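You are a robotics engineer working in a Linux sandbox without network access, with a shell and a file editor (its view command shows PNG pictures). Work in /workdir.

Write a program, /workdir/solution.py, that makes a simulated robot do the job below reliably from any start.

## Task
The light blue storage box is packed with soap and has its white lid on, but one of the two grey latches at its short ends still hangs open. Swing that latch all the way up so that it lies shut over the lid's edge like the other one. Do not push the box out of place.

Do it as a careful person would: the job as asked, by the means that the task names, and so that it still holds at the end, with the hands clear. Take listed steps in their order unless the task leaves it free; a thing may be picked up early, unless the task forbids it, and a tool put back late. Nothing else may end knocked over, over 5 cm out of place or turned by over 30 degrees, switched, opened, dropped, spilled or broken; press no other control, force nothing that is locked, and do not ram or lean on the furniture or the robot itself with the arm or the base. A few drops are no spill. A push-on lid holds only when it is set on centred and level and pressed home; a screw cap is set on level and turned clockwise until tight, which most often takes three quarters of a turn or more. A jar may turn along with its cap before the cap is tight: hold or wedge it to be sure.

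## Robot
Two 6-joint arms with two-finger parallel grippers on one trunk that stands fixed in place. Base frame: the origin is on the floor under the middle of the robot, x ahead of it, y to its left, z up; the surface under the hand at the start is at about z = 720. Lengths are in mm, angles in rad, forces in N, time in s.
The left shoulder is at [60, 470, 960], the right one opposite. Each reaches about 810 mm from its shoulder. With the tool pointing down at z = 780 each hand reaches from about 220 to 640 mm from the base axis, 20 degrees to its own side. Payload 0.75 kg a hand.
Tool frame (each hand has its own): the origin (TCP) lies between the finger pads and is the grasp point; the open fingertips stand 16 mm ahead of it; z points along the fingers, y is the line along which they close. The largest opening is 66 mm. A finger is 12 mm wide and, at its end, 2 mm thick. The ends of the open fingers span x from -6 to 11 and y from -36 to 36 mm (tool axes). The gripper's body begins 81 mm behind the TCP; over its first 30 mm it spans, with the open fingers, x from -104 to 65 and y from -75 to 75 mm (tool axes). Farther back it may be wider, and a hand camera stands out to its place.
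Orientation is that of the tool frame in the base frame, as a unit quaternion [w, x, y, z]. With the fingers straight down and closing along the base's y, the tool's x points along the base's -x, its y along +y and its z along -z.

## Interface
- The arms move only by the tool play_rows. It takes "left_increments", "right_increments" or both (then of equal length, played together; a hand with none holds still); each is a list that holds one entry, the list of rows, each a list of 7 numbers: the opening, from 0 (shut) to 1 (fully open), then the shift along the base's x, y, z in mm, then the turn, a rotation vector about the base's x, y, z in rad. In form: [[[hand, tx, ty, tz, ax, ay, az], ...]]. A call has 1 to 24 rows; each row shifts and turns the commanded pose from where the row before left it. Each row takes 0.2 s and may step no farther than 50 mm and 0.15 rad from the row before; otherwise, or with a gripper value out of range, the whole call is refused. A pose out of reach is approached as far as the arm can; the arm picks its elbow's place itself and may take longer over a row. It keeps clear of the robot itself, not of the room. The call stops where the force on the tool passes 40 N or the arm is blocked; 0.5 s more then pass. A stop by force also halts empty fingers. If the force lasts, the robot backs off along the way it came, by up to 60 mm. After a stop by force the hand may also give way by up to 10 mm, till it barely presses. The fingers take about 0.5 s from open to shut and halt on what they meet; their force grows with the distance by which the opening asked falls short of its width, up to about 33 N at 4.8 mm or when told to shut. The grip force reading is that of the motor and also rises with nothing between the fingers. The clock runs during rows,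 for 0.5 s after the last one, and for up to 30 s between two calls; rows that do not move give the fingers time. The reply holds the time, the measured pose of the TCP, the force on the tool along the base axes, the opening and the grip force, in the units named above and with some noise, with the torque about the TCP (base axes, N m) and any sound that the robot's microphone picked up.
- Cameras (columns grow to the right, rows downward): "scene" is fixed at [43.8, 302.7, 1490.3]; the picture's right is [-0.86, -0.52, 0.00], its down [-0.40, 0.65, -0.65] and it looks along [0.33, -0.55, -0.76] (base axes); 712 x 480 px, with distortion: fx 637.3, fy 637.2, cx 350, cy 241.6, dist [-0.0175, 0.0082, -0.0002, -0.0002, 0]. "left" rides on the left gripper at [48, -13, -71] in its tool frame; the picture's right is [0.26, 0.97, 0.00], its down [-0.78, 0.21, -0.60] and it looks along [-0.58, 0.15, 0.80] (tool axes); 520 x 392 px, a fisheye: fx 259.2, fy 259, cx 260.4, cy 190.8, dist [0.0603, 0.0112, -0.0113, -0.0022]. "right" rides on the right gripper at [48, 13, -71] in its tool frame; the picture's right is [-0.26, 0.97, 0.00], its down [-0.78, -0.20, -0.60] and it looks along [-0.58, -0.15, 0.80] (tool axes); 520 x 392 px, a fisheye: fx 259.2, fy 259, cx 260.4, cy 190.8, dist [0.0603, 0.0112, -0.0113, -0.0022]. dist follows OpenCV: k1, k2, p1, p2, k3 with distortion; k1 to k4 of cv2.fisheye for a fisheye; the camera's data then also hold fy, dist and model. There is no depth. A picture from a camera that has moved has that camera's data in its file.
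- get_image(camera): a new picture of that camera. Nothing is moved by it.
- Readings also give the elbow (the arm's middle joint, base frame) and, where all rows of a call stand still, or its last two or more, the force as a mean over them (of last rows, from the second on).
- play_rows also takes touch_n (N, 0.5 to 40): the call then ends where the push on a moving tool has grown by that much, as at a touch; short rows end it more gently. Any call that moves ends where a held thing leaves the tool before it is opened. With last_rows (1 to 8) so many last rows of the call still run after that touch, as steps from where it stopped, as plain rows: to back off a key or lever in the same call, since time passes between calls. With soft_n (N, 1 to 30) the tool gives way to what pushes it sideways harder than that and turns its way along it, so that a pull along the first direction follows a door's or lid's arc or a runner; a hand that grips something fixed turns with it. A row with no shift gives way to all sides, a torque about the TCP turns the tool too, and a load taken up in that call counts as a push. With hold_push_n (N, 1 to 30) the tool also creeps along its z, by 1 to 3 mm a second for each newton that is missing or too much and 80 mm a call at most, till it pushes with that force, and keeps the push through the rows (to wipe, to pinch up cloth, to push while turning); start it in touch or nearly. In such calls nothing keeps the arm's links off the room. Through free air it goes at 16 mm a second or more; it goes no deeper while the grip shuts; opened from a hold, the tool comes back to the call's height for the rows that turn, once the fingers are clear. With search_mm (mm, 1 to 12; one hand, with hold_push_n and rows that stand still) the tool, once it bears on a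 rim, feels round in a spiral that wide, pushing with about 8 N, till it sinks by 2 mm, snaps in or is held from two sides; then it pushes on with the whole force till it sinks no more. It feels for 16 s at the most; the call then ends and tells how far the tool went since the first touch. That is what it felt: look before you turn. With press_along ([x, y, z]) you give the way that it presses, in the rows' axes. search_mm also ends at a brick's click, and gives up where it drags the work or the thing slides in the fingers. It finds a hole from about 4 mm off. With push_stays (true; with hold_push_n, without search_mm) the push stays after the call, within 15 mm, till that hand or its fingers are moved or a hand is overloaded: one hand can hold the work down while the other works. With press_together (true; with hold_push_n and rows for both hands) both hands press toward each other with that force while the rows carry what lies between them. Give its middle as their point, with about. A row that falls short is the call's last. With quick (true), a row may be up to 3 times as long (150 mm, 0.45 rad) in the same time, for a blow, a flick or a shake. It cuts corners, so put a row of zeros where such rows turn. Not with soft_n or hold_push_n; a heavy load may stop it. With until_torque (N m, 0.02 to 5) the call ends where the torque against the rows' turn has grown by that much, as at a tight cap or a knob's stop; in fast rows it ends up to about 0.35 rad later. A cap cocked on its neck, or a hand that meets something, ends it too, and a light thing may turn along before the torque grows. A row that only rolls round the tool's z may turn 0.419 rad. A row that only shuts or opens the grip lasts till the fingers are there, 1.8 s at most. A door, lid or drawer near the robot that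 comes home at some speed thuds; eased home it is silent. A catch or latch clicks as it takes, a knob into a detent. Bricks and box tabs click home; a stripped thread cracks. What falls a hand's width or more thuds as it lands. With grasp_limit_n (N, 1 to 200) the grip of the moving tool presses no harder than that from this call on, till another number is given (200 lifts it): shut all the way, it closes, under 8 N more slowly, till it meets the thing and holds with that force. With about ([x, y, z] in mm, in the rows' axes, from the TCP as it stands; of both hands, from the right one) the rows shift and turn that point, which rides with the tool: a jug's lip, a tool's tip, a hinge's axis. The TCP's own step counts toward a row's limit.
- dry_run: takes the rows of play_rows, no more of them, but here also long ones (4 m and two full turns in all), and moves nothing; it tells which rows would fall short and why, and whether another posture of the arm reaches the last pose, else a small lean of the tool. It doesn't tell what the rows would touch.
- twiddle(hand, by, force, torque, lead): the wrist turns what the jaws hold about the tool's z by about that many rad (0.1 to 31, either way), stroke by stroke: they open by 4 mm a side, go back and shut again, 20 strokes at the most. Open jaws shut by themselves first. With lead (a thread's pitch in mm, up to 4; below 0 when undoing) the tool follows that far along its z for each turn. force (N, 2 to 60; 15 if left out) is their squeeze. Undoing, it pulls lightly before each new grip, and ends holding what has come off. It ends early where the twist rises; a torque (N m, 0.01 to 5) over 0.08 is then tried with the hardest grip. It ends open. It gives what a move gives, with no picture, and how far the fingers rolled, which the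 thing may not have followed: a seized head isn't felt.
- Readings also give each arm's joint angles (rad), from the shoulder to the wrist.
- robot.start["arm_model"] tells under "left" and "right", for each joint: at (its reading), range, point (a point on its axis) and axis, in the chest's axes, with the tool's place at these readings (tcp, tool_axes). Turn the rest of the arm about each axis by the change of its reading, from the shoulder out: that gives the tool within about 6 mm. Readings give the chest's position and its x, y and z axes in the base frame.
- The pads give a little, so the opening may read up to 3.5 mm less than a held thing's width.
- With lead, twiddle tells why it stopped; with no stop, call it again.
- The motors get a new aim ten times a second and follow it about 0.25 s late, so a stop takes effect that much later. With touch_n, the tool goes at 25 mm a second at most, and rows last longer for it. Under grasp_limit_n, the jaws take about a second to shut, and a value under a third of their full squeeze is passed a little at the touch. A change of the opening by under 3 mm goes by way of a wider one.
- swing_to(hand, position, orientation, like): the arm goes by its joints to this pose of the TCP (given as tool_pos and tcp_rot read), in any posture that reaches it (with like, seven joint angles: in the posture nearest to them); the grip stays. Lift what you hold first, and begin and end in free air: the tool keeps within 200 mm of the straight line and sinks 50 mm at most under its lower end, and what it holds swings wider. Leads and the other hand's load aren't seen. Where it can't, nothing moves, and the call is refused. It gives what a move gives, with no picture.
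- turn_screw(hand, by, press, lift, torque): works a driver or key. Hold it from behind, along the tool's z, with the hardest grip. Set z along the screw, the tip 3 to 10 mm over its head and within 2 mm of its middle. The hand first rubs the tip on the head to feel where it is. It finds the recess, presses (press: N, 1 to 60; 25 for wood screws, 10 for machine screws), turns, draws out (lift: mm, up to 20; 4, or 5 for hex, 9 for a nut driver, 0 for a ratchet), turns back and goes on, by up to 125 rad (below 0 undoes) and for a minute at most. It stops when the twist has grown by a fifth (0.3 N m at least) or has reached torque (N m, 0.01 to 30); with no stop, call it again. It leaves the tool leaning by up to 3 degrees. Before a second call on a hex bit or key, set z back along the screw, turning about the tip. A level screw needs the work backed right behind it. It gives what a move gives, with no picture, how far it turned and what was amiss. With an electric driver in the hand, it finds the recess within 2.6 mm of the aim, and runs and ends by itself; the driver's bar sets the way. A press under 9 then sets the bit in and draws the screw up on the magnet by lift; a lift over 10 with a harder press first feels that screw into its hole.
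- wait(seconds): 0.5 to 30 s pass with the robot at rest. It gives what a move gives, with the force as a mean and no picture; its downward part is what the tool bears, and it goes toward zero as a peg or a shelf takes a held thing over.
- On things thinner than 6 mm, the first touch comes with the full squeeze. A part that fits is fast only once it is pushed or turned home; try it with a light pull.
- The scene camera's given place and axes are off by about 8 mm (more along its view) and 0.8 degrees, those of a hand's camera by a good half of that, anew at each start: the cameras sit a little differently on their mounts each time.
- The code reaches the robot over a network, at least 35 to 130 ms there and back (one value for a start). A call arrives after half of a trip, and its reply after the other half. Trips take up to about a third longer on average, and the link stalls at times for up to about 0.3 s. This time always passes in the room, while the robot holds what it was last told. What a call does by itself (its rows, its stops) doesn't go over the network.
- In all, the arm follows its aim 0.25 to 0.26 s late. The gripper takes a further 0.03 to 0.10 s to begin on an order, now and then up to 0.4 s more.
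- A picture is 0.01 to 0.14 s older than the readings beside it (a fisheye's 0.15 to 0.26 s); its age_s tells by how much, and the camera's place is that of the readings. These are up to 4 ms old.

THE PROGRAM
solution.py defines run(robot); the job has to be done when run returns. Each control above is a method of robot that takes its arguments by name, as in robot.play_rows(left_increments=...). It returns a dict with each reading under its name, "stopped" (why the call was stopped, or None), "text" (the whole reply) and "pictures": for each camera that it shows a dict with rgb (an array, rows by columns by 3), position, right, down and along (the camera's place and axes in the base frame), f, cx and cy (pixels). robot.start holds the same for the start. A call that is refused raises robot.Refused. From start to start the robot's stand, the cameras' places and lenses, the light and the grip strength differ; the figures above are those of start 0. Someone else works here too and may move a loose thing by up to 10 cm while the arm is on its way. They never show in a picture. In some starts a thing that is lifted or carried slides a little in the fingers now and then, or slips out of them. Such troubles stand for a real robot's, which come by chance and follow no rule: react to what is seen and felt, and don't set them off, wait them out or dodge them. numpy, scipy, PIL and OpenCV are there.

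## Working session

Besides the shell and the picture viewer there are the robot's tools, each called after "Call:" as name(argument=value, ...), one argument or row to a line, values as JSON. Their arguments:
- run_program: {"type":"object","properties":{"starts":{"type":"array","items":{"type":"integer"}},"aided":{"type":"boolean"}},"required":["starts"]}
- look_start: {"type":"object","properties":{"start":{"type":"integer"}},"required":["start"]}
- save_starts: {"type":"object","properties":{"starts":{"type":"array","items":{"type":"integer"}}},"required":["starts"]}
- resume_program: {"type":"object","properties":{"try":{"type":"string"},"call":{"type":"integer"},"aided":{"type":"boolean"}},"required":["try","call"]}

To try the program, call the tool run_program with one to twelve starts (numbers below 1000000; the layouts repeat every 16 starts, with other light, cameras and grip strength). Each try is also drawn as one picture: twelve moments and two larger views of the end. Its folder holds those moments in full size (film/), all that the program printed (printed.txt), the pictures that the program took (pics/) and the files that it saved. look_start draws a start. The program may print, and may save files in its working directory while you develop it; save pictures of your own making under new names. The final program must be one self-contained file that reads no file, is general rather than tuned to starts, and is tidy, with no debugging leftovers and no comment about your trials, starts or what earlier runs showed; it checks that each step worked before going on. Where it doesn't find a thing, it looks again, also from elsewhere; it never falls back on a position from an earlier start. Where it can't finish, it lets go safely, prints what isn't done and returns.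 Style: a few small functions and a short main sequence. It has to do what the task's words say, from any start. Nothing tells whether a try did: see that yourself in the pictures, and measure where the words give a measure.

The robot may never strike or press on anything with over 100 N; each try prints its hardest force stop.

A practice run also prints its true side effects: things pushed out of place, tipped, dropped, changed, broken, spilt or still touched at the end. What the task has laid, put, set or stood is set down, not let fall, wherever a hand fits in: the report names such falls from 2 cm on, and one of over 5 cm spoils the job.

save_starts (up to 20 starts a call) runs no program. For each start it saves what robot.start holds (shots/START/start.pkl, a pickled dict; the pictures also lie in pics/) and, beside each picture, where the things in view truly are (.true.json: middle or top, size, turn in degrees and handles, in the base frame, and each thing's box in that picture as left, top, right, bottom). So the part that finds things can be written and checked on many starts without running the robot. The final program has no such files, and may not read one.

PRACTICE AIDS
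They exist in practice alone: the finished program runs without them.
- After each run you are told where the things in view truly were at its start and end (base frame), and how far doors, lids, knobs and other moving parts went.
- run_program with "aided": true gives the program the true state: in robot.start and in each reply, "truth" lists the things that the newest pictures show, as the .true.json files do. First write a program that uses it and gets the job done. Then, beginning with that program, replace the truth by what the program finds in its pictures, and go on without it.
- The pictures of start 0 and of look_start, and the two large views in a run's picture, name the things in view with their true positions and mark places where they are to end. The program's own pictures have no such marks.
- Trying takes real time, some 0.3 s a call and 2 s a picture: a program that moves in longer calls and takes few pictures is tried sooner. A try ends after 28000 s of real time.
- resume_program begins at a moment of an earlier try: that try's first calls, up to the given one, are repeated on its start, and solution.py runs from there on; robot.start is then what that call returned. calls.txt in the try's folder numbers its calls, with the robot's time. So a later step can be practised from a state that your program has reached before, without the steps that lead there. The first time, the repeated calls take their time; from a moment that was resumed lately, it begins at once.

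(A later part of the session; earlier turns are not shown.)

Call:
run_program(
  starts=[1000,1001,1002,1003,1004,1005,1006,1007,1008,1009,1010,1011],
)

```text
start 1000: the program ran to its end; ended at 80 s after 52 calls; force stops 0; side effects: none; picture: runs/021_start1000/film.png
truly, at the start (base frame, mm): blue box right latch middle [381.0, -29.0, 831.0], turned to 168.0 degrees (shut 0.0, open 168.0); box lid middle [447.0, -170.0, 870.0], turned 115.0 degrees; lid carry handle middle [470.0, -159.0, 877.0], turned to -0.0 degrees (shut 0.0, open 90.0); storage box middle [447.0, -170.0, 795.0], turned 115.0 degrees; blue box left latch middle [516.0, -318.0, 860.0], turned to 0.0 degrees (shut 0.0, open 168.0); clear plastic bag middle [607.0, 178.0, 755.0]; soap pack middle [595.0, 5.0, 740.0], turned 80.0 degrees; bare soap bar middle [639.0, 166.0, 764.0], turned 160.0 degrees; soap pack middle [350.0, 400.0, 736.0], turned 90.0 degrees; soap pack middle [629.0, -142.0, 772.0], turned 160.0 degrees; soap pack middle [605.0, -125.0, 737.0], turned 91.0 degrees; bare soap bar middle [639.0, 165.0, 735.0], turned 159.0 degrees; soap pack middle [645.0, -53.0, 770.0], turned 67.0 degrees
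truly, at the end (base frame, mm): blue box right latch middle [377.0, -22.0, 860.0], turned to 0.0 degrees (shut 0.0, open 168.0); box lid middle [447.0, -170.0, 870.0], turned 115.0 degrees; lid carry handle middle [469.0, -159.0, 877.0], turned to -0.0 degrees (shut 0.0, open 90.0); storage box middle [447.0, -170.0, 795.0], turned 115.0 degrees; blue box left latch middle [516.0, -318.0, 860.0], turned to 0.0 degrees (shut 0.0, open 168.0); soap pack middle [595.0, 5.0, 740.0], turned 80.0 degrees; clear plastic bag middle [607.0, 178.0, 755.0]; bare soap bar middle [639.0, 166.0, 764.0], turned 160.0 degrees; soap pack middle [645.0, -53.0, 770.0], turned 67.0 degrees; bare soap bar middle [639.0, 165.0, 735.0], turned 159.0 degrees; soap pack middle [605.0, -125.0, 737.0], turned 91.0 degrees; soap pack middle [665.0, 39.0, 734.0], turned 96.0 degrees; soap pack middle [629.0, -142.0, 772.0], turned 160.0 degrees; soap pack middle [350.0, 400.0, 736.0], turned 90.0 degrees; soap pack middle [674.0, -95.0, 734.0], turned 94.0 degrees
truly, parts that move: blue box right latch turns from 0 (shut) to 168 (open) degrees: 168 at the start, -0 to 168 on the way, 0 at the end; lid carry handle turns from 0 (shut) to 90 (open) degrees: -0 at the start, -0 to -0 on the way, -0 at the end; blue box left latch turns from 0 (shut) to 168 (open) degrees: 0 at the start, 0 to 0 on the way, 0 at the end
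The latch is shut.

start 1001: the program ran to its end; ended at 81 s after 55 calls; force stops 0; side effects: none; picture: runs/021_start1001/film.png
truly, at the start (base frame, mm): blue box right latch middle [331.0, -29.0, 831.0], turned to 168.0 degrees (shut 0.0, open 168.0); box lid middle [397.0, -170.0, 870.0], turned 115.0 degrees; lid carry handle middle [420.0, -159.0, 877.0], turned to -0.0 degrees (shut 0.0, open 90.0); storage box middle [397.0, -170.0, 795.0], turned 115.0 degrees; blue box left latch middle [466.0, -318.0, 860.0], turned to 0.0 degrees (shut 0.0, open 168.0); soap pack middle [579.0, -142.0, 772.0], turned 160.0 degrees; soap pack middle [555.0, -125.0, 737.0], turned 91.0 degrees; soap pack middle [595.0, -53.0, 770.0], turned 67.0 degrees
truly, at the end (base frame, mm): blue box right latch middle [327.0, -19.0, 860.0], turned to 0.0 degrees (shut 0.0, open 168.0); box lid middle [395.0, -167.0, 870.0], turned 115.0 degrees; lid carry handle middle [418.0, -156.0, 877.0], turned to -0.0 degrees (shut 0.0, open 90.0); storage box middle [395.0, -167.0, 795.0], turned 115.0 degrees; blue box left latch middle [464.0, -315.0, 860.0], turned to 0.0 degrees (shut 0.0, open 168.0); soap pack middle [545.0, 5.0, 740.0], turned 80.0 degrees; clear plastic bag middle [557.0, 178.0, 755.0]; bare soap bar middle [589.0, 166.0, 764.0], turned 160.0 degrees; soap pack middle [595.0, -53.0, 770.0], turned 67.0 degrees; bare soap bar middle [589.0, 165.0, 735.0], turned 159.0 degrees; soap pack middle [555.0, -125.0, 737.0], turned 91.0 degrees; soap pack middle [615.0, 39.0, 734.0], turned 96.0 degrees; soap pack middle [300.0, 400.0, 736.0], turned 90.0 degrees; soap pack middle [579.0, -142.0, 772.0], turned 160.0 degrees; soap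 pack middle [624.0, -95.0, 734.0], turned 94.0 degrees
truly, parts that move: blue box right latch turns from 0 (shut) to 168 (open) degrees: 168 at the start, -0 to 168 on the way, 0 at the end; lid carry handle turns from 0 (shut) to 90 (open) degrees: -0 at the start, -0 to -0 on the way, -0 at the end; blue box left latch turns from 0 (shut) to 168 (open) degrees: 0 at the start, 0 to 0 on the way, 0 at the end
The latch is shut.

start 1002: the program ran to its end; ended at 88 s after 55 calls; force stops 0; side effects: none; picture: runs/021_start1002/film.png
truly, at the start (base frame, mm): blue box right latch middle [431.0, -29.0, 831.0], turned to 168.0 degrees (shut 0.0, open 168.0); box lid middle [497.0, -170.0, 870.0], turned 115.0 degrees; lid carry handle middle [520.0, -159.0, 877.0], turned to -0.0 degrees (shut 0.0, open 90.0); storage box middle [497.0, -170.0, 795.0], turned 115.0 degrees; blue box left latch middle [566.0, -318.0, 860.0], turned to 0.0 degrees (shut 0.0, open 168.0); soap pack middle [400.0, 400.0, 736.0], turned 90.0 degrees; soap pack middle [645.0, 5.0, 740.0], turned 80.0 degrees; clear plastic bag middle [657.0, 178.0, 755.0]; bare soap bar middle [689.0, 166.0, 764.0], turned 160.0 degrees; bare soap bar middle [689.0, 165.0, 735.0], turned 159.0 degrees; soap pack middle [695.0, -53.0, 770.0], turned 67.0 degrees; soap pack middle [715.0, 39.0, 734.0], turned 96.0 degrees; soap pack middle [655.0, -125.0, 737.0], turned 91.0 degrees
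truly, at the end (base frame, mm): blue box right latch middle [427.0, -20.0, 860.0], turned to 0.0 degrees (shut 0.0, open 168.0); box lid middle [496.0, -168.0, 870.0], turned 115.0 degrees; lid carry handle middle [518.0, -157.0, 877.0], turned to -0.0 degrees (shut 0.0, open 90.0); storage box middle [496.0, -168.0, 795.0], turned 115.0 degrees; soap pack middle [645.0, 5.0, 740.0], turned 80.0 degrees; blue box left latch middle [565.0, -316.0, 860.0], turned to 0.0 degrees (shut 0.0, open 168.0); clear plastic bag middle [657.0, 178.0, 755.0]; bare soap bar middle [689.0, 166.0, 764.0], turned 160.0 degrees; soap pack middle [695.0, -53.0, 770.0], turned 67.0 degrees; bare soap bar middle [689.0, 165.0, 735.0], turned 159.0 degrees; soap pack middle [655.0, -125.0, 737.0], turned 91.0 degrees; soap pack middle [715.0, 39.0, 734.0], turned 96.0 degrees; soap pack middle [400.0, 400.0, 736.0], turned 90.0 degrees; soap pack middle [679.0, -142.0, 772.0], turned 160.0 degrees; soap pack middle [724.0, -95.0, 734.0], turned 94.0 degrees
truly, parts that move: blue box right latch turns from 0 (shut) to 168 (open) degrees: 168 at the start, -0 to 168 on the way, 0 at the end; lid carry handle turns from 0 (shut) to 90 (open) degrees: -0 at the start, -0 to -0 on the way, -0 at the end; blue box left latch turns from 0 (shut) to 168 (open) degrees: 0 at the start, 0 to 0 on the way, 0 at the end
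The latch is shut.

start 1003: the program ran to its end; ended at 78 s after 55 calls; force stops 0; side effects: none; picture: runs/021_start1003/film.png
truly, at the start (base frame, mm): blue box right latch middle [381.0, -29.0, 831.0], turned to 168.0 degrees (shut 0.0, open 168.0); box lid middle [447.0, -170.0, 870.0], turned 115.0 degrees; lid carry handle middle [470.0, -159.0, 877.0], turned to -0.0 degrees (shut 0.0, open 90.0); storage box middle [447.0, -170.0, 795.0], turned 115.0 degrees; blue box left latch middle [516.0, -318.0, 860.0], turned to 0.0 degrees (shut 0.0, open 168.0); soap pack middle [629.0, -142.0, 772.0], turned 160.0 degrees; clear plastic bag middle [607.0, 178.0, 755.0]; soap pack middle [605.0, -125.0, 737.0], turned 91.0 degrees; soap pack middle [350.0, 400.0, 736.0], turned 90.0 degrees; soap pack middle [595.0, 5.0, 740.0], turned 80.0 degrees; bare soap bar middle [639.0, 166.0, 764.0], turned 160.0 degrees; soap pack middle [645.0, -53.0, 770.0], turned 67.0 degrees; bare soap bar middle [639.0, 165.0, 735.0], turned 159.0 degrees
truly, at the end (base frame, mm): blue box right latch middle [377.0, -20.0, 860.0], turned to 0.0 degrees (shut 0.0, open 168.0); box lid middle [446.0, -168.0, 870.0], turned 115.0 degrees; lid carry handle middle [469.0, -157.0, 877.0], turned to -0.0 degrees (shut 0.0, open 90.0); storage box middle [446.0, -168.0, 795.0], turned 115.0 degrees; blue box left latch middle [515.0, -316.0, 860.0], turned to 0.0 degrees (shut 0.0, open 168.0); soap pack middle [595.0, 5.0, 740.0], turned 80.0 degrees; clear plastic bag middle [607.0, 178.0, 755.0]; bare soap bar middle [639.0, 166.0, 764.0], turned 160.0 degrees; soap pack middle [645.0, -53.0, 770.0], turned 67.0 degrees; bare soap bar middle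 [639.0, 165.0, 735.0], turned 159.0 degrees; soap pack middle [605.0, -125.0, 737.0], turned 91.0 degrees; soap pack middle [665.0, 39.0, 734.0], turned 96.0 degrees; soap pack middle [629.0, -142.0, 772.0], turned 160.0 degrees; soap pack middle [350.0, 400.0, 736.0], turned 90.0 degrees; soap pack middle [674.0, -95.0, 734.0], turned 94.0 degrees
truly, parts that move: blue box right latch turns from 0 (shut) to 168 (open) degrees: 168 at the start, -0 to 168 on the way, 0 at the end; lid carry handle turns from 0 (shut) to 90 (open) degrees: -0 at the start, -0 to -0 on the way, -0 at the end; blue box left latch turns from 0 (shut) to 168 (open) degrees: 0 at the start, 0 to 0 on the way, 0 at the end
The latch is shut.

start 1004: the program ran to its end; ended at 84 s after 55 calls; force stops 0; side effects: none; picture: runs/021_start1004/film.png
truly, at the start (base frame, mm): blue box right latch middle [331.0, -29.0, 831.0], turned to 168.0 degrees (shut 0.0, open 168.0); lid carry handle middle [420.0, -159.0, 877.0], turned to -0.0 degrees (shut 0.0, open 90.0); box lid middle [397.0, -170.0, 870.0], turned 115.0 degrees; blue box left latch middle [466.0, -318.0, 860.0], turned to 0.0 degrees (shut 0.0, open 168.0); storage box middle [397.0, -170.0, 795.0], turned 115.0 degrees; soap pack middle [579.0, -142.0, 772.0], turned 160.0 degrees; soap pack middle [571.0, -267.0, 742.0], turned 103.0 degrees; soap pack middle [555.0, -125.0, 737.0], turned 91.0 degrees; soap pack middle [595.0, -53.0, 770.0], turned 67.0 degrees; soap pack middle [652.0, -212.0, 737.0], turned 114.0 degrees; soap pack middle [624.0, -95.0, 734.0], turned 94.0 degrees; soap pack middle [545.0, 5.0, 740.0], turned 80.0 degrees; soap pack middle [300.0, -490.0, 735.0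], turned 90.0 degrees; soap pack middle [717.0, -133.0, 737.0], turned -89.0 degrees; soap pack middle [615.0, 39.0, 734.0], turned 96.0 degrees; clear plastic bag middle [557.0, 178.0, 755.0]
truly, at the end (base frame, mm): blue box right latch middle [326.0, -19.0, 860.0], turned to 0.0 degrees (shut 0.0, open 168.0); lid carry handle middle [418.0, -156.0, 877.0], turned to -0.0 degrees (shut 0.0, open 90.0); box lid middle [395.0, -167.0, 870.0], turned 115.0 degrees; blue box left latch middle [465.0, -315.0, 860.0], turned to 0.0 degrees (shut 0.0, open 168.0); storage box middle [395.0, -167.0, 795.0], turned 115.0 degrees; soap pack middle [579.0, -142.0, 772.0], turned 160.0 degrees; soap pack middle [571.0, -267.0, 742.0], turned 103.0 degrees; soap pack middle [555.0, -125.0, 737.0], turned 91.0 degrees; soap pack middle [595.0, -53.0, 770.0], turned 67.0 degrees; soap pack middle [545.0, 5.0, 740.0], turned 80.0 degrees; soap pack middle [652.0, -212.0, 737.0], turned 114.0 degrees; clear plastic bag middle [557.0, 178.0, 755.0]; soap pack middle [624.0, -95.0, 734.0], turned 94.0 degrees; bare soap bar middle [589.0, 166.0, 764.0], turned 160.0 degrees; soap pack middle [300.0, -490.0, 735.0], turned 90.0 degrees; bare soap bar middle [589.0, 165.0, 735.0], turned 159.0 degrees
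truly, parts that move: blue box right latch turns from 0 (shut) to 168 (open) degrees: 168 at the start, -0 to 168 on the way, 0 at the end; lid carry handle turns from 0 (shut) to 90 (open) degrees: -0 at the start, -0 to -0 on the way, -0 at the end; blue box left latch turns from 0 (shut) to 168 (open) degrees: 0 at the start, 0 to 0 on the way, 0 at the end
The latch is shut.

start 1005: the program ran to its end; ended at 82 s after 55 calls; force stops 0; side effects: none; picture: runs/021_start1005/film.png
truly, at the start (base frame, mm): blue box right latch middle [431.0, -29.0, 831.0], turned to 168.0 degrees (shut 0.0, open 168.0); box lid middle [497.0, -170.0, 870.0], turned 115.0 degrees; lid carry handle middle [520.0, -159.0, 877.0], turned to -0.0 degrees (shut 0.0, open 90.0); storage box middle [497.0, -170.0, 795.0], turned 115.0 degrees; blue box left latch middle [566.0, -318.0, 860.0], turned to 0.0 degrees (shut 0.0, open 168.0); soap pack middle [400.0, 400.0, 736.0], turned 90.0 degrees; clear plastic bag middle [657.0, 178.0, 755.0]; bare soap bar middle [689.0, 166.0, 764.0], turned 160.0 degrees; soap pack middle [645.0, 5.0, 740.0], turned 80.0 degrees; bare soap bar middle [689.0, 165.0, 735.0], turned 159.0 degrees; soap pack middle [400.0, -490.0, 735.0], turned 90.0 degrees; soap pack middle [679.0, -142.0, 772.0], turned 160.0 degrees; soap pack middle [715.0, 39.0, 734.0], turned 96.0 degrees; soap pack middle [695.0, -53.0, 770.0], turned 67.0 degrees; soap pack middle [655.0, -125.0, 737.0], turned 91.0 degrees; soap pack middle [671.0, -267.0, 742.0], turned 103.0 degrees
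truly, at the end (base frame, mm): blue box right latch middle [429.0, -22.0, 860.0], turned to 0.0 degrees (shut 0.0, open 168.0); box lid middle [497.0, -170.0, 870.0], turned 115.0 degrees; lid carry handle middle [520.0, -159.0, 877.0], turned to -0.0 degrees (shut 0.0, open 90.0); storage box middle [497.0, -170.0, 795.0], turned 115.0 degrees; blue box left latch middle [566.0, -318.0, 860.0], turned to 0.0 degrees (shut 0.0, open 168.0); soap pack middle [645.0, 5.0, 740.0], turned 80.0 degrees; clear plastic bag middle [657.0, 178.0, 755.0]; bare soap bar middle [689.0, 166.0, 764.0], turned 160.0 degrees; soap pack middle [695.0, -53.0, 770.0], turned 67.0 degrees; bare soap bar middle [689.0, 165.0, 735.0], turned 159.0 degrees; soap pack middle [655.0, -125.0, 737.0], turned 91.0 degrees; soap pack middle [715.0, 39.0, 734.0], turned 96.0 degrees; soap pack middle [679.0, -142.0, 772.0], turned 160.0 degrees; soap pack middle [400.0, -490.0, 735.0], turned 90.0 degrees; soap pack middle [400.0, 400.0, 736.0], turned 90.0 degrees; soap pack middle [671.0, -267.0, 742.0], turned 103.0 degrees
truly, parts that move: blue box right latch turns from 0 (shut) to 168 (open) degrees: 168 at the start, -0 to 168 on the way, 0 at the end; lid carry handle turns from 0 (shut) to 90 (open) degrees: -0 at the start, -0 to -0 on the way, -0 at the end; blue box left latch turns from 0 (shut) to 168 (open) degrees: 0 at the start, 0 to 0 on the way, 0 at the end
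The latch is shut.

start 1006: the program ran to its end; ended at 82 s after 55 calls; force stops 0; side effects: none; picture: runs/021_start1006/film.png
truly, at the start (base frame, mm): blue box right latch middle [381.0, -29.0, 831.0], turned to 168.0 degrees (shut 0.0, open 168.0); box lid middle [447.0, -170.0, 870.0], turned 115.0 degrees; lid carry handle middle [470.0, -159.0, 877.0], turned to -0.0 degrees (shut 0.0, open 90.0); storage box middle [447.0, -170.0, 795.0], turned 115.0 degrees; blue box left latch middle [516.0, -318.0, 860.0], turned to 0.0 degrees (shut 0.0, open 168.0); soap pack middle [350.0, 400.0, 736.0], turned 90.0 degrees; soap pack middle [629.0, -142.0, 772.0], turned 160.0 degrees; clear plastic bag middle [607.0, 178.0, 755.0]; soap pack middle [605.0, -125.0, 737.0], turned 91.0 degrees; bare soap bar middle [639.0, 166.0, 764.0], turned 160.0 degrees; soap pack middle [595.0, 5.0, 740.0], turned 80.0 degrees; soap pack middle [645.0, -53.0, 770.0], turned 67.0 degrees; bare soap bar middle [639.0, 165.0, 735.0], turned 159.0 degrees
truly, at the end (base frame, mm): blue box right latch middle [377.0, -22.0, 860.0], turned to 0.0 degrees (shut 0.0, open 168.0); box lid middle [446.0, -169.0, 870.0], turned 115.0 degrees; lid carry handle middle [469.0, -158.0, 877.0], turned to -0.0 degrees (shut 0.0, open 90.0); storage box middle [446.0, -169.0, 795.0], turned 115.0 degrees; blue box left latch middle [516.0, -317.0, 860.0], turned to 0.0 degrees (shut 0.0, open 168.0); soap pack middle [595.0, 5.0, 740.0], turned 80.0 degrees; clear plastic bag middle [607.0, 178.0, 755.0]; bare soap bar middle [639.0, 166.0, 764.0], turned 160.0 degrees; soap pack middle [645.0, -53.0, 770.0], turned 67.0 degrees; bare soap bar middle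 [639.0, 165.0, 735.0], turned 159.0 degrees; soap pack middle [605.0, -125.0, 737.0], turned 91.0 degrees; soap pack middle [665.0, 39.0, 734.0], turned 96.0 degrees; soap pack middle [629.0, -142.0, 772.0], turned 160.0 degrees; soap pack middle [350.0, 400.0, 736.0], turned 90.0 degrees; soap pack middle [674.0, -95.0, 734.0], turned 94.0 degrees
truly, parts that move: blue box right latch turns from 0 (shut) to 168 (open) degrees: 168 at the start, -0 to 168 on the way, 0 at the end; lid carry handle turns from 0 (shut) to 90 (open) degrees: -0 at the start, -0 to -0 on the way, -0 at the end; blue box left latch turns from 0 (shut) to 168 (open) degrees: 0 at the start, 0 to 0 on the way, 0 at the end
The latch is shut.

start 1007: the program ran to its end; ended at 78 s after 55 calls; force stops 0; side effects: none; picture: runs/021_start1007/film.png
truly, at the start (base frame, mm): blue box right latch middle [381.0, -29.0, 831.0], turned to 168.0 degrees (shut 0.0, open 168.0); box lid middle [447.0, -170.0, 870.0], turned 115.0 degrees; lid carry handle middle [470.0, -159.0, 877.0], turned to -0.0 degrees (shut 0.0, open 90.0); storage box middle [447.0, -170.0, 795.0], turned 115.0 degrees; blue box left latch middle [516.0, -318.0, 860.0], turned to 0.0 degrees (shut 0.0, open 168.0); clear plastic bag middle [607.0, 178.0, 755.0]; soap pack middle [629.0, -142.0, 772.0], turned 160.0 degrees; soap pack middle [595.0, 5.0, 740.0], turned 80.0 degrees; bare soap bar middle [639.0, 166.0, 764.0], turned 160.0 degrees; soap pack middle [621.0, -266.0, 742.0], turned 103.0 degrees; soap pack middle [350.0, 400.0, 736.0], turned 90.0 degrees; soap pack middle [350.0, -490.0, 735.0], turned 90.0 degrees; bare soap bar middle [639.0, 165.0, 735.0], turned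 159.0 degrees; soap pack middle [645.0, -53.0, 770.0], turned 68.0 degrees; soap pack middle [665.0, 39.0, 734.0], turned 96.0 degrees; soap pack middle [674.0, -95.0, 734.0], turned 94.0 degrees
truly, at the end (base frame, mm): blue box right latch middle [377.0, -22.0, 860.0], turned to 0.0 degrees (shut 0.0, open 168.0); box lid middle [447.0, -169.0, 870.0], turned 115.0 degrees; lid carry handle middle [469.0, -159.0, 877.0], turned to -0.0 degrees (shut 0.0, open 90.0); storage box middle [447.0, -169.0, 795.0], turned 115.0 degrees; blue box left latch middle [516.0, -317.0, 860.0], turned to 0.0 degrees (shut 0.0, open 168.0); soap pack middle [595.0, 5.0, 740.0], turned 80.0 degrees; clear plastic bag middle [607.0, 178.0, 755.0]; bare soap bar middle [639.0, 166.0, 764.0], turned 160.0 degrees; soap pack middle [645.0, -53.0, 770.0], turned 68.0 degrees; soap pack middle [629.0, -142.0, 772.0], turned 160.0 degrees; bare soap bar middle [639.0, 165.0, 735.0], turned 159.0 degrees; soap pack middle [621.0, -266.0, 742.0], turned 103.0 degrees; soap pack middle [605.0, -125.0, 737.0], turned 91.0 degrees; soap pack middle [665.0, 39.0, 734.0], turned 96.0 degrees; soap pack middle [350.0, -490.0, 735.0], turned 90.0 degrees; soap pack middle [350.0, 400.0, 736.0], turned 90.0 degrees
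truly, parts that move: blue box right latch turns from 0 (shut) to 168 (open) degrees: 168 at the start, -0 to 168 on the way, 0 at the end; lid carry handle turns from 0 (shut) to 90 (open) degrees: -0 at the start, -0 to -0 on the way, -0 at the end; blue box left latch turns from 0 (shut) to 168 (open) degrees: 0 at the start, 0 to 0 on the way, 0 at the end
The latch is shut.

start 1008: the program ran to its end; ended at 77 s after 52 calls; force stops 0; side effects: none; picture: runs/021_start1008/film.png
truly, at the start (base frame, mm): blue box right latch middle [331.0, -29.0, 831.0], turned to 168.0 degrees (shut 0.0, open 168.0); box lid middle [397.0, -170.0, 870.0], turned 115.0 degrees; lid carry handle middle [420.0, -159.0, 877.0], turned to -0.0 degrees (shut 0.0, open 90.0); blue box left latch middle [466.0, -318.0, 860.0], turned to 0.0 degrees (shut 0.0, open 168.0); storage box middle [397.0, -170.0, 795.0], turned 115.0 degrees; soap pack middle [579.0, -142.0, 772.0], turned 160.0 degrees; soap pack middle [555.0, -125.0, 737.0], turned 91.0 degrees; soap pack middle [595.0, -53.0, 770.0], turned 67.0 degrees; soap pack middle [300.0, -490.0, 735.0], turned 90.0 degrees; soap pack middle [545.0, 5.0, 740.0], turned 80.0 degrees; soap pack middle [652.0, -212.0, 737.0], turned 114.0 degrees; soap pack middle [624.0, -95.0, 734.0], turned 94.0 degrees; clear plastic bag middle [557.0, 178.0, 755.0]
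truly, at the end (base frame, mm): blue box right latch middle [327.0, -20.0, 860.0], turned to 0.0 degrees (shut 0.0, open 168.0); box lid middle [396.0, -168.0, 870.0], turned 115.0 degrees; lid carry handle middle [418.0, -157.0, 877.0], turned to -0.0 degrees (shut 0.0, open 90.0); blue box left latch middle [465.0, -316.0, 860.0], turned to 0.0 degrees (shut 0.0, open 168.0); storage box middle [396.0, -168.0, 795.0], turned 115.0 degrees; soap pack middle [545.0, 5.0, 740.0], turned 80.0 degrees; soap pack middle [579.0, -142.0, 772.0], turned 160.0 degrees; clear plastic bag middle [557.0, 178.0, 755.0]; bare soap bar middle [589.0, 166.0, 764.0], turned 160.0 degrees; soap pack middle [555.0, -125.0, 737.0], turned 91.0 degrees; soap pack middle [595.0, -53.0, 770.0], turned 67.0 degrees; bare soap bar middle [589.0, 165.0, 735.0], turned 159.0 degrees; soap pack middle [615.0, 39.0, 734.0], turned 96.0 degrees; soap pack middle [300.0, -490.0, 735.0], turned 90.0 degrees; soap pack middle [652.0, -212.0, 737.0], turned 114.0 degrees; soap pack middle [624.0, -95.0, 734.0], turned 94.0 degrees
truly, parts that move: blue box right latch turns from 0 (shut) to 168 (open) degrees: 168 at the start, -0 to 168 on the way, 0 at the end; lid carry handle turns from 0 (shut) to 90 (open) degrees: -0 at the start, -0 to -0 on the way, -0 at the end; blue box left latch turns from 0 (shut) to 168 (open) degrees: 0 at the start, 0 to 0 on the way, 0 at the end
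The latch is shut.

start 1009: the program ran to its end; ended at 81 s after 55 calls; force stops 0; side effects: none; picture: runs/021_start1009/film.png
truly, at the start (base frame, mm): blue box right latch middle [431.0, -29.0, 831.0], turned to 168.0 degrees (shut 0.0, open 168.0); box lid middle [497.0, -170.0, 870.0], turned 115.0 degrees; lid carry handle middle [520.0, -159.0, 877.0], turned to -0.0 degrees (shut 0.0, open 90.0); storage box middle [497.0, -170.0, 795.0], turned 115.0 degrees; blue box left latch middle [566.0, -318.0, 860.0], turned to 0.0 degrees (shut 0.0, open 168.0); soap pack middle [400.0, 400.0, 736.0], turned 90.0 degrees; clear plastic bag middle [657.0, 178.0, 755.0]; soap pack middle [645.0, 5.0, 740.0], turned 80.0 degrees; soap pack middle [679.0, -142.0, 772.0], turned 160.0 degrees; bare soap bar middle [689.0, 166.0, 764.0], turned 160.0 degrees
truly, at the end (base frame, mm): blue box right latch middle [428.0, -22.0, 860.0], turned to 0.0 degrees (shut 0.0, open 168.0); box lid middle [497.0, -170.0, 870.0], turned 115.0 degrees; lid carry handle middle [520.0, -159.0, 877.0], turned to -0.0 degrees (shut 0.0, open 90.0); storage box middle [497.0, -170.0, 795.0], turned 115.0 degrees; soap pack middle [645.0, 5.0, 740.0], turned 80.0 degrees; blue box left latch middle [566.0, -318.0, 860.0], turned to 0.0 degrees (shut 0.0, open 168.0); clear plastic bag middle [657.0, 178.0, 755.0]; bare soap bar middle [689.0, 166.0, 764.0], turned 160.0 degrees; soap pack middle [695.0, -53.0, 770.0], turned 67.0 degrees; bare soap bar middle [689.0, 165.0, 735.0], turned 159.0 degrees; soap pack middle [655.0, -125.0, 737.0], turned 91.0 degrees; soap pack middle [715.0, 39.0, 734.0], turned 96.0 degrees; soap pack middle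 [679.0, -142.0, 772.0], turned 160.0 degrees; soap pack middle [400.0, 400.0, 736.0], turned 90.0 degrees; soap pack middle [724.0, -95.0, 734.0], turned 94.0 degrees
truly, parts that move: blue box right latch turns from 0 (shut) to 168 (open) degrees: 168 at the start, -0 to 168 on the way, 0 at the end; lid carry handle turns from 0 (shut) to 90 (open) degrees: -0 at the start, -0 to -0 on the way, -0 at the end; blue box left latch turns from 0 (shut) to 168 (open) degrees: 0 at the start, 0 to 0 on the way, 0 at the end
The latch is shut.

start 1010: the program ran to its end; ended at 84 s after 55 calls; force stops 0; side effects: none; picture: runs/021_start1010/film.png
truly, at the start (base frame, mm): blue box right latch middle [381.0, -29.0, 831.0], turned to 168.0 degrees (shut 0.0, open 168.0); box lid middle [447.0, -170.0, 870.0], turned 115.0 degrees; lid carry handle middle [470.0, -159.0, 877.0], turned to -0.0 degrees (shut 0.0, open 90.0); storage box middle [447.0, -170.0, 795.0], turned 115.0 degrees; blue box left latch middle [516.0, -318.0, 860.0], turned to 0.0 degrees (shut 0.0, open 168.0); clear plastic bag middle [607.0, 178.0, 755.0]; soap pack middle [629.0, -142.0, 772.0], turned 160.0 degrees; soap pack middle [350.0, 400.0, 736.0], turned 90.0 degrees; soap pack middle [605.0, -125.0, 737.0], turned 91.0 degrees; bare soap bar middle [639.0, 166.0, 764.0], turned 160.0 degrees; soap pack middle [595.0, 5.0, 740.0], turned 80.0 degrees; soap pack middle [645.0, -53.0, 770.0], turned 67.0 degrees; bare soap bar middle [639.0, 165.0, 735.0], turned 159.0 degrees
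truly, at the end (base frame, mm): blue box right latch middle [377.0, -22.0, 860.0], turned to 0.0 degrees (shut 0.0, open 168.0); box lid middle [447.0, -170.0, 870.0], turned 115.0 degrees; lid carry handle middle [469.0, -159.0, 877.0], turned to -0.0 degrees (shut 0.0, open 90.0); storage box middle [447.0, -170.0, 795.0], turned 115.0 degrees; blue box left latch middle [516.0, -318.0, 860.0], turned to 0.0 degrees (shut 0.0, open 168.0); soap pack middle [595.0, 5.0, 740.0], turned 80.0 degrees; clear plastic bag middle [607.0, 178.0, 755.0]; bare soap bar middle [639.0, 166.0, 764.0], turned 160.0 degrees; soap pack middle [645.0, -53.0, 770.0], turned 67.0 degrees; bare soap bar middle [639.0, 165.0, 735.0], turned 159.0 degrees; soap pack middle [605.0, -125.0, 737.0], turned 91.0 degrees; soap pack middle [665.0, 39.0, 734.0], turned 96.0 degrees; soap pack middle [629.0, -142.0, 772.0], turned 160.0 degrees; soap pack middle [350.0, 400.0, 736.0], turned 90.0 degrees; soap pack middle [674.0, -95.0, 734.0], turned 94.0 degrees
truly, parts that move: blue box right latch turns from 0 (shut) to 168 (open) degrees: 168 at the start, -0 to 168 on the way, 0 at the end; lid carry handle turns from 0 (shut) to 90 (open) degrees: -0 at the start, -0 to -0 on the way, -0 at the end; blue box left latch turns from 0 (shut) to 168 (open) degrees: 0 at the start, 0 to 0 on the way, 0 at the end
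The latch is shut.

start 1011: the program ran to its end; ended at 77 s after 52 calls; force stops 0; side effects: none; picture: runs/021_start1011/film.png
truly, at the start (base frame, mm): blue box right latch middle [331.0, -29.0, 831.0], turned to 168.0 degrees (shut 0.0, open 168.0); box lid middle [397.0, -170.0, 870.0], turned 115.0 degrees; lid carry handle middle [420.0, -159.0, 877.0], turned to -0.0 degrees (shut 0.0, open 90.0); storage box middle [397.0, -170.0, 795.0], turned 115.0 degrees; blue box left latch middle [466.0, -318.0, 860.0], turned to 0.0 degrees (shut 0.0, open 168.0); clear plastic bag middle [557.0, 178.0, 755.0]; bare soap bar middle [589.0, 166.0, 764.0], turned 160.0 degrees; soap pack middle [545.0, 5.0, 740.0], turned 80.0 degrees; bare soap bar middle [589.0, 165.0, 735.0], turned 159.0 degrees; soap pack middle [579.0, -142.0, 772.0], turned 160.0 degrees; soap pack middle [595.0, -53.0, 770.0], turned 68.0 degrees; soap pack middle [300.0, 400.0, 736.0], turned 90.0 degrees; soap pack middle [555.0, -125.0, 737.0], turned 91.0 degrees; soap pack middle [615.0, 39.0, 734.0], turned 96.0 degrees
truly, at the end (base frame, mm): blue box right latch middle [327.0, -20.0, 860.0], turned to 0.0 degrees (shut 0.0, open 168.0); box lid middle [396.0, -168.0, 870.0], turned 115.0 degrees; lid carry handle middle [418.0, -157.0, 877.0], turned to -0.0 degrees (shut 0.0, open 90.0); storage box middle [396.0, -168.0, 795.0], turned 115.0 degrees; blue box left latch middle [465.0, -316.0, 860.0], turned to 0.0 degrees (shut 0.0, open 168.0); soap pack middle [545.0, 5.0, 740.0], turned 80.0 degrees; clear plastic bag middle [557.0, 178.0, 755.0]; bare soap bar middle [589.0, 166.0, 764.0], turned 160.0 degrees; soap pack middle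 [595.0, -53.0, 770.0], turned 68.0 degrees; bare soap bar middle [589.0, 165.0, 735.0], turned 159.0 degrees; soap pack middle [555.0, -125.0, 737.0], turned 91.0 degrees; soap pack middle [615.0, 39.0, 734.0], turned 96.0 degrees; soap pack middle [579.0, -142.0, 772.0], turned 160.0 degrees; soap pack middle [300.0, 400.0, 736.0], turned 90.0 degrees; soap pack middle [624.0, -95.0, 734.0], turned 94.0 degrees
truly, parts that move: blue box right latch turns from 0 (shut) to 168 (open) degrees: 168 at the start, -0 to 168 on the way, 0 at the end; lid carry handle turns from 0 (shut) to 90 (open) degrees: -0 at the start, -0 to -0 on the way, -0 at the end; blue box left latch turns from 0 (shut) to 168 (open) degrees: 0 at the start, 0 to 0 on the way, 0 at the end
The latch is shut.
```

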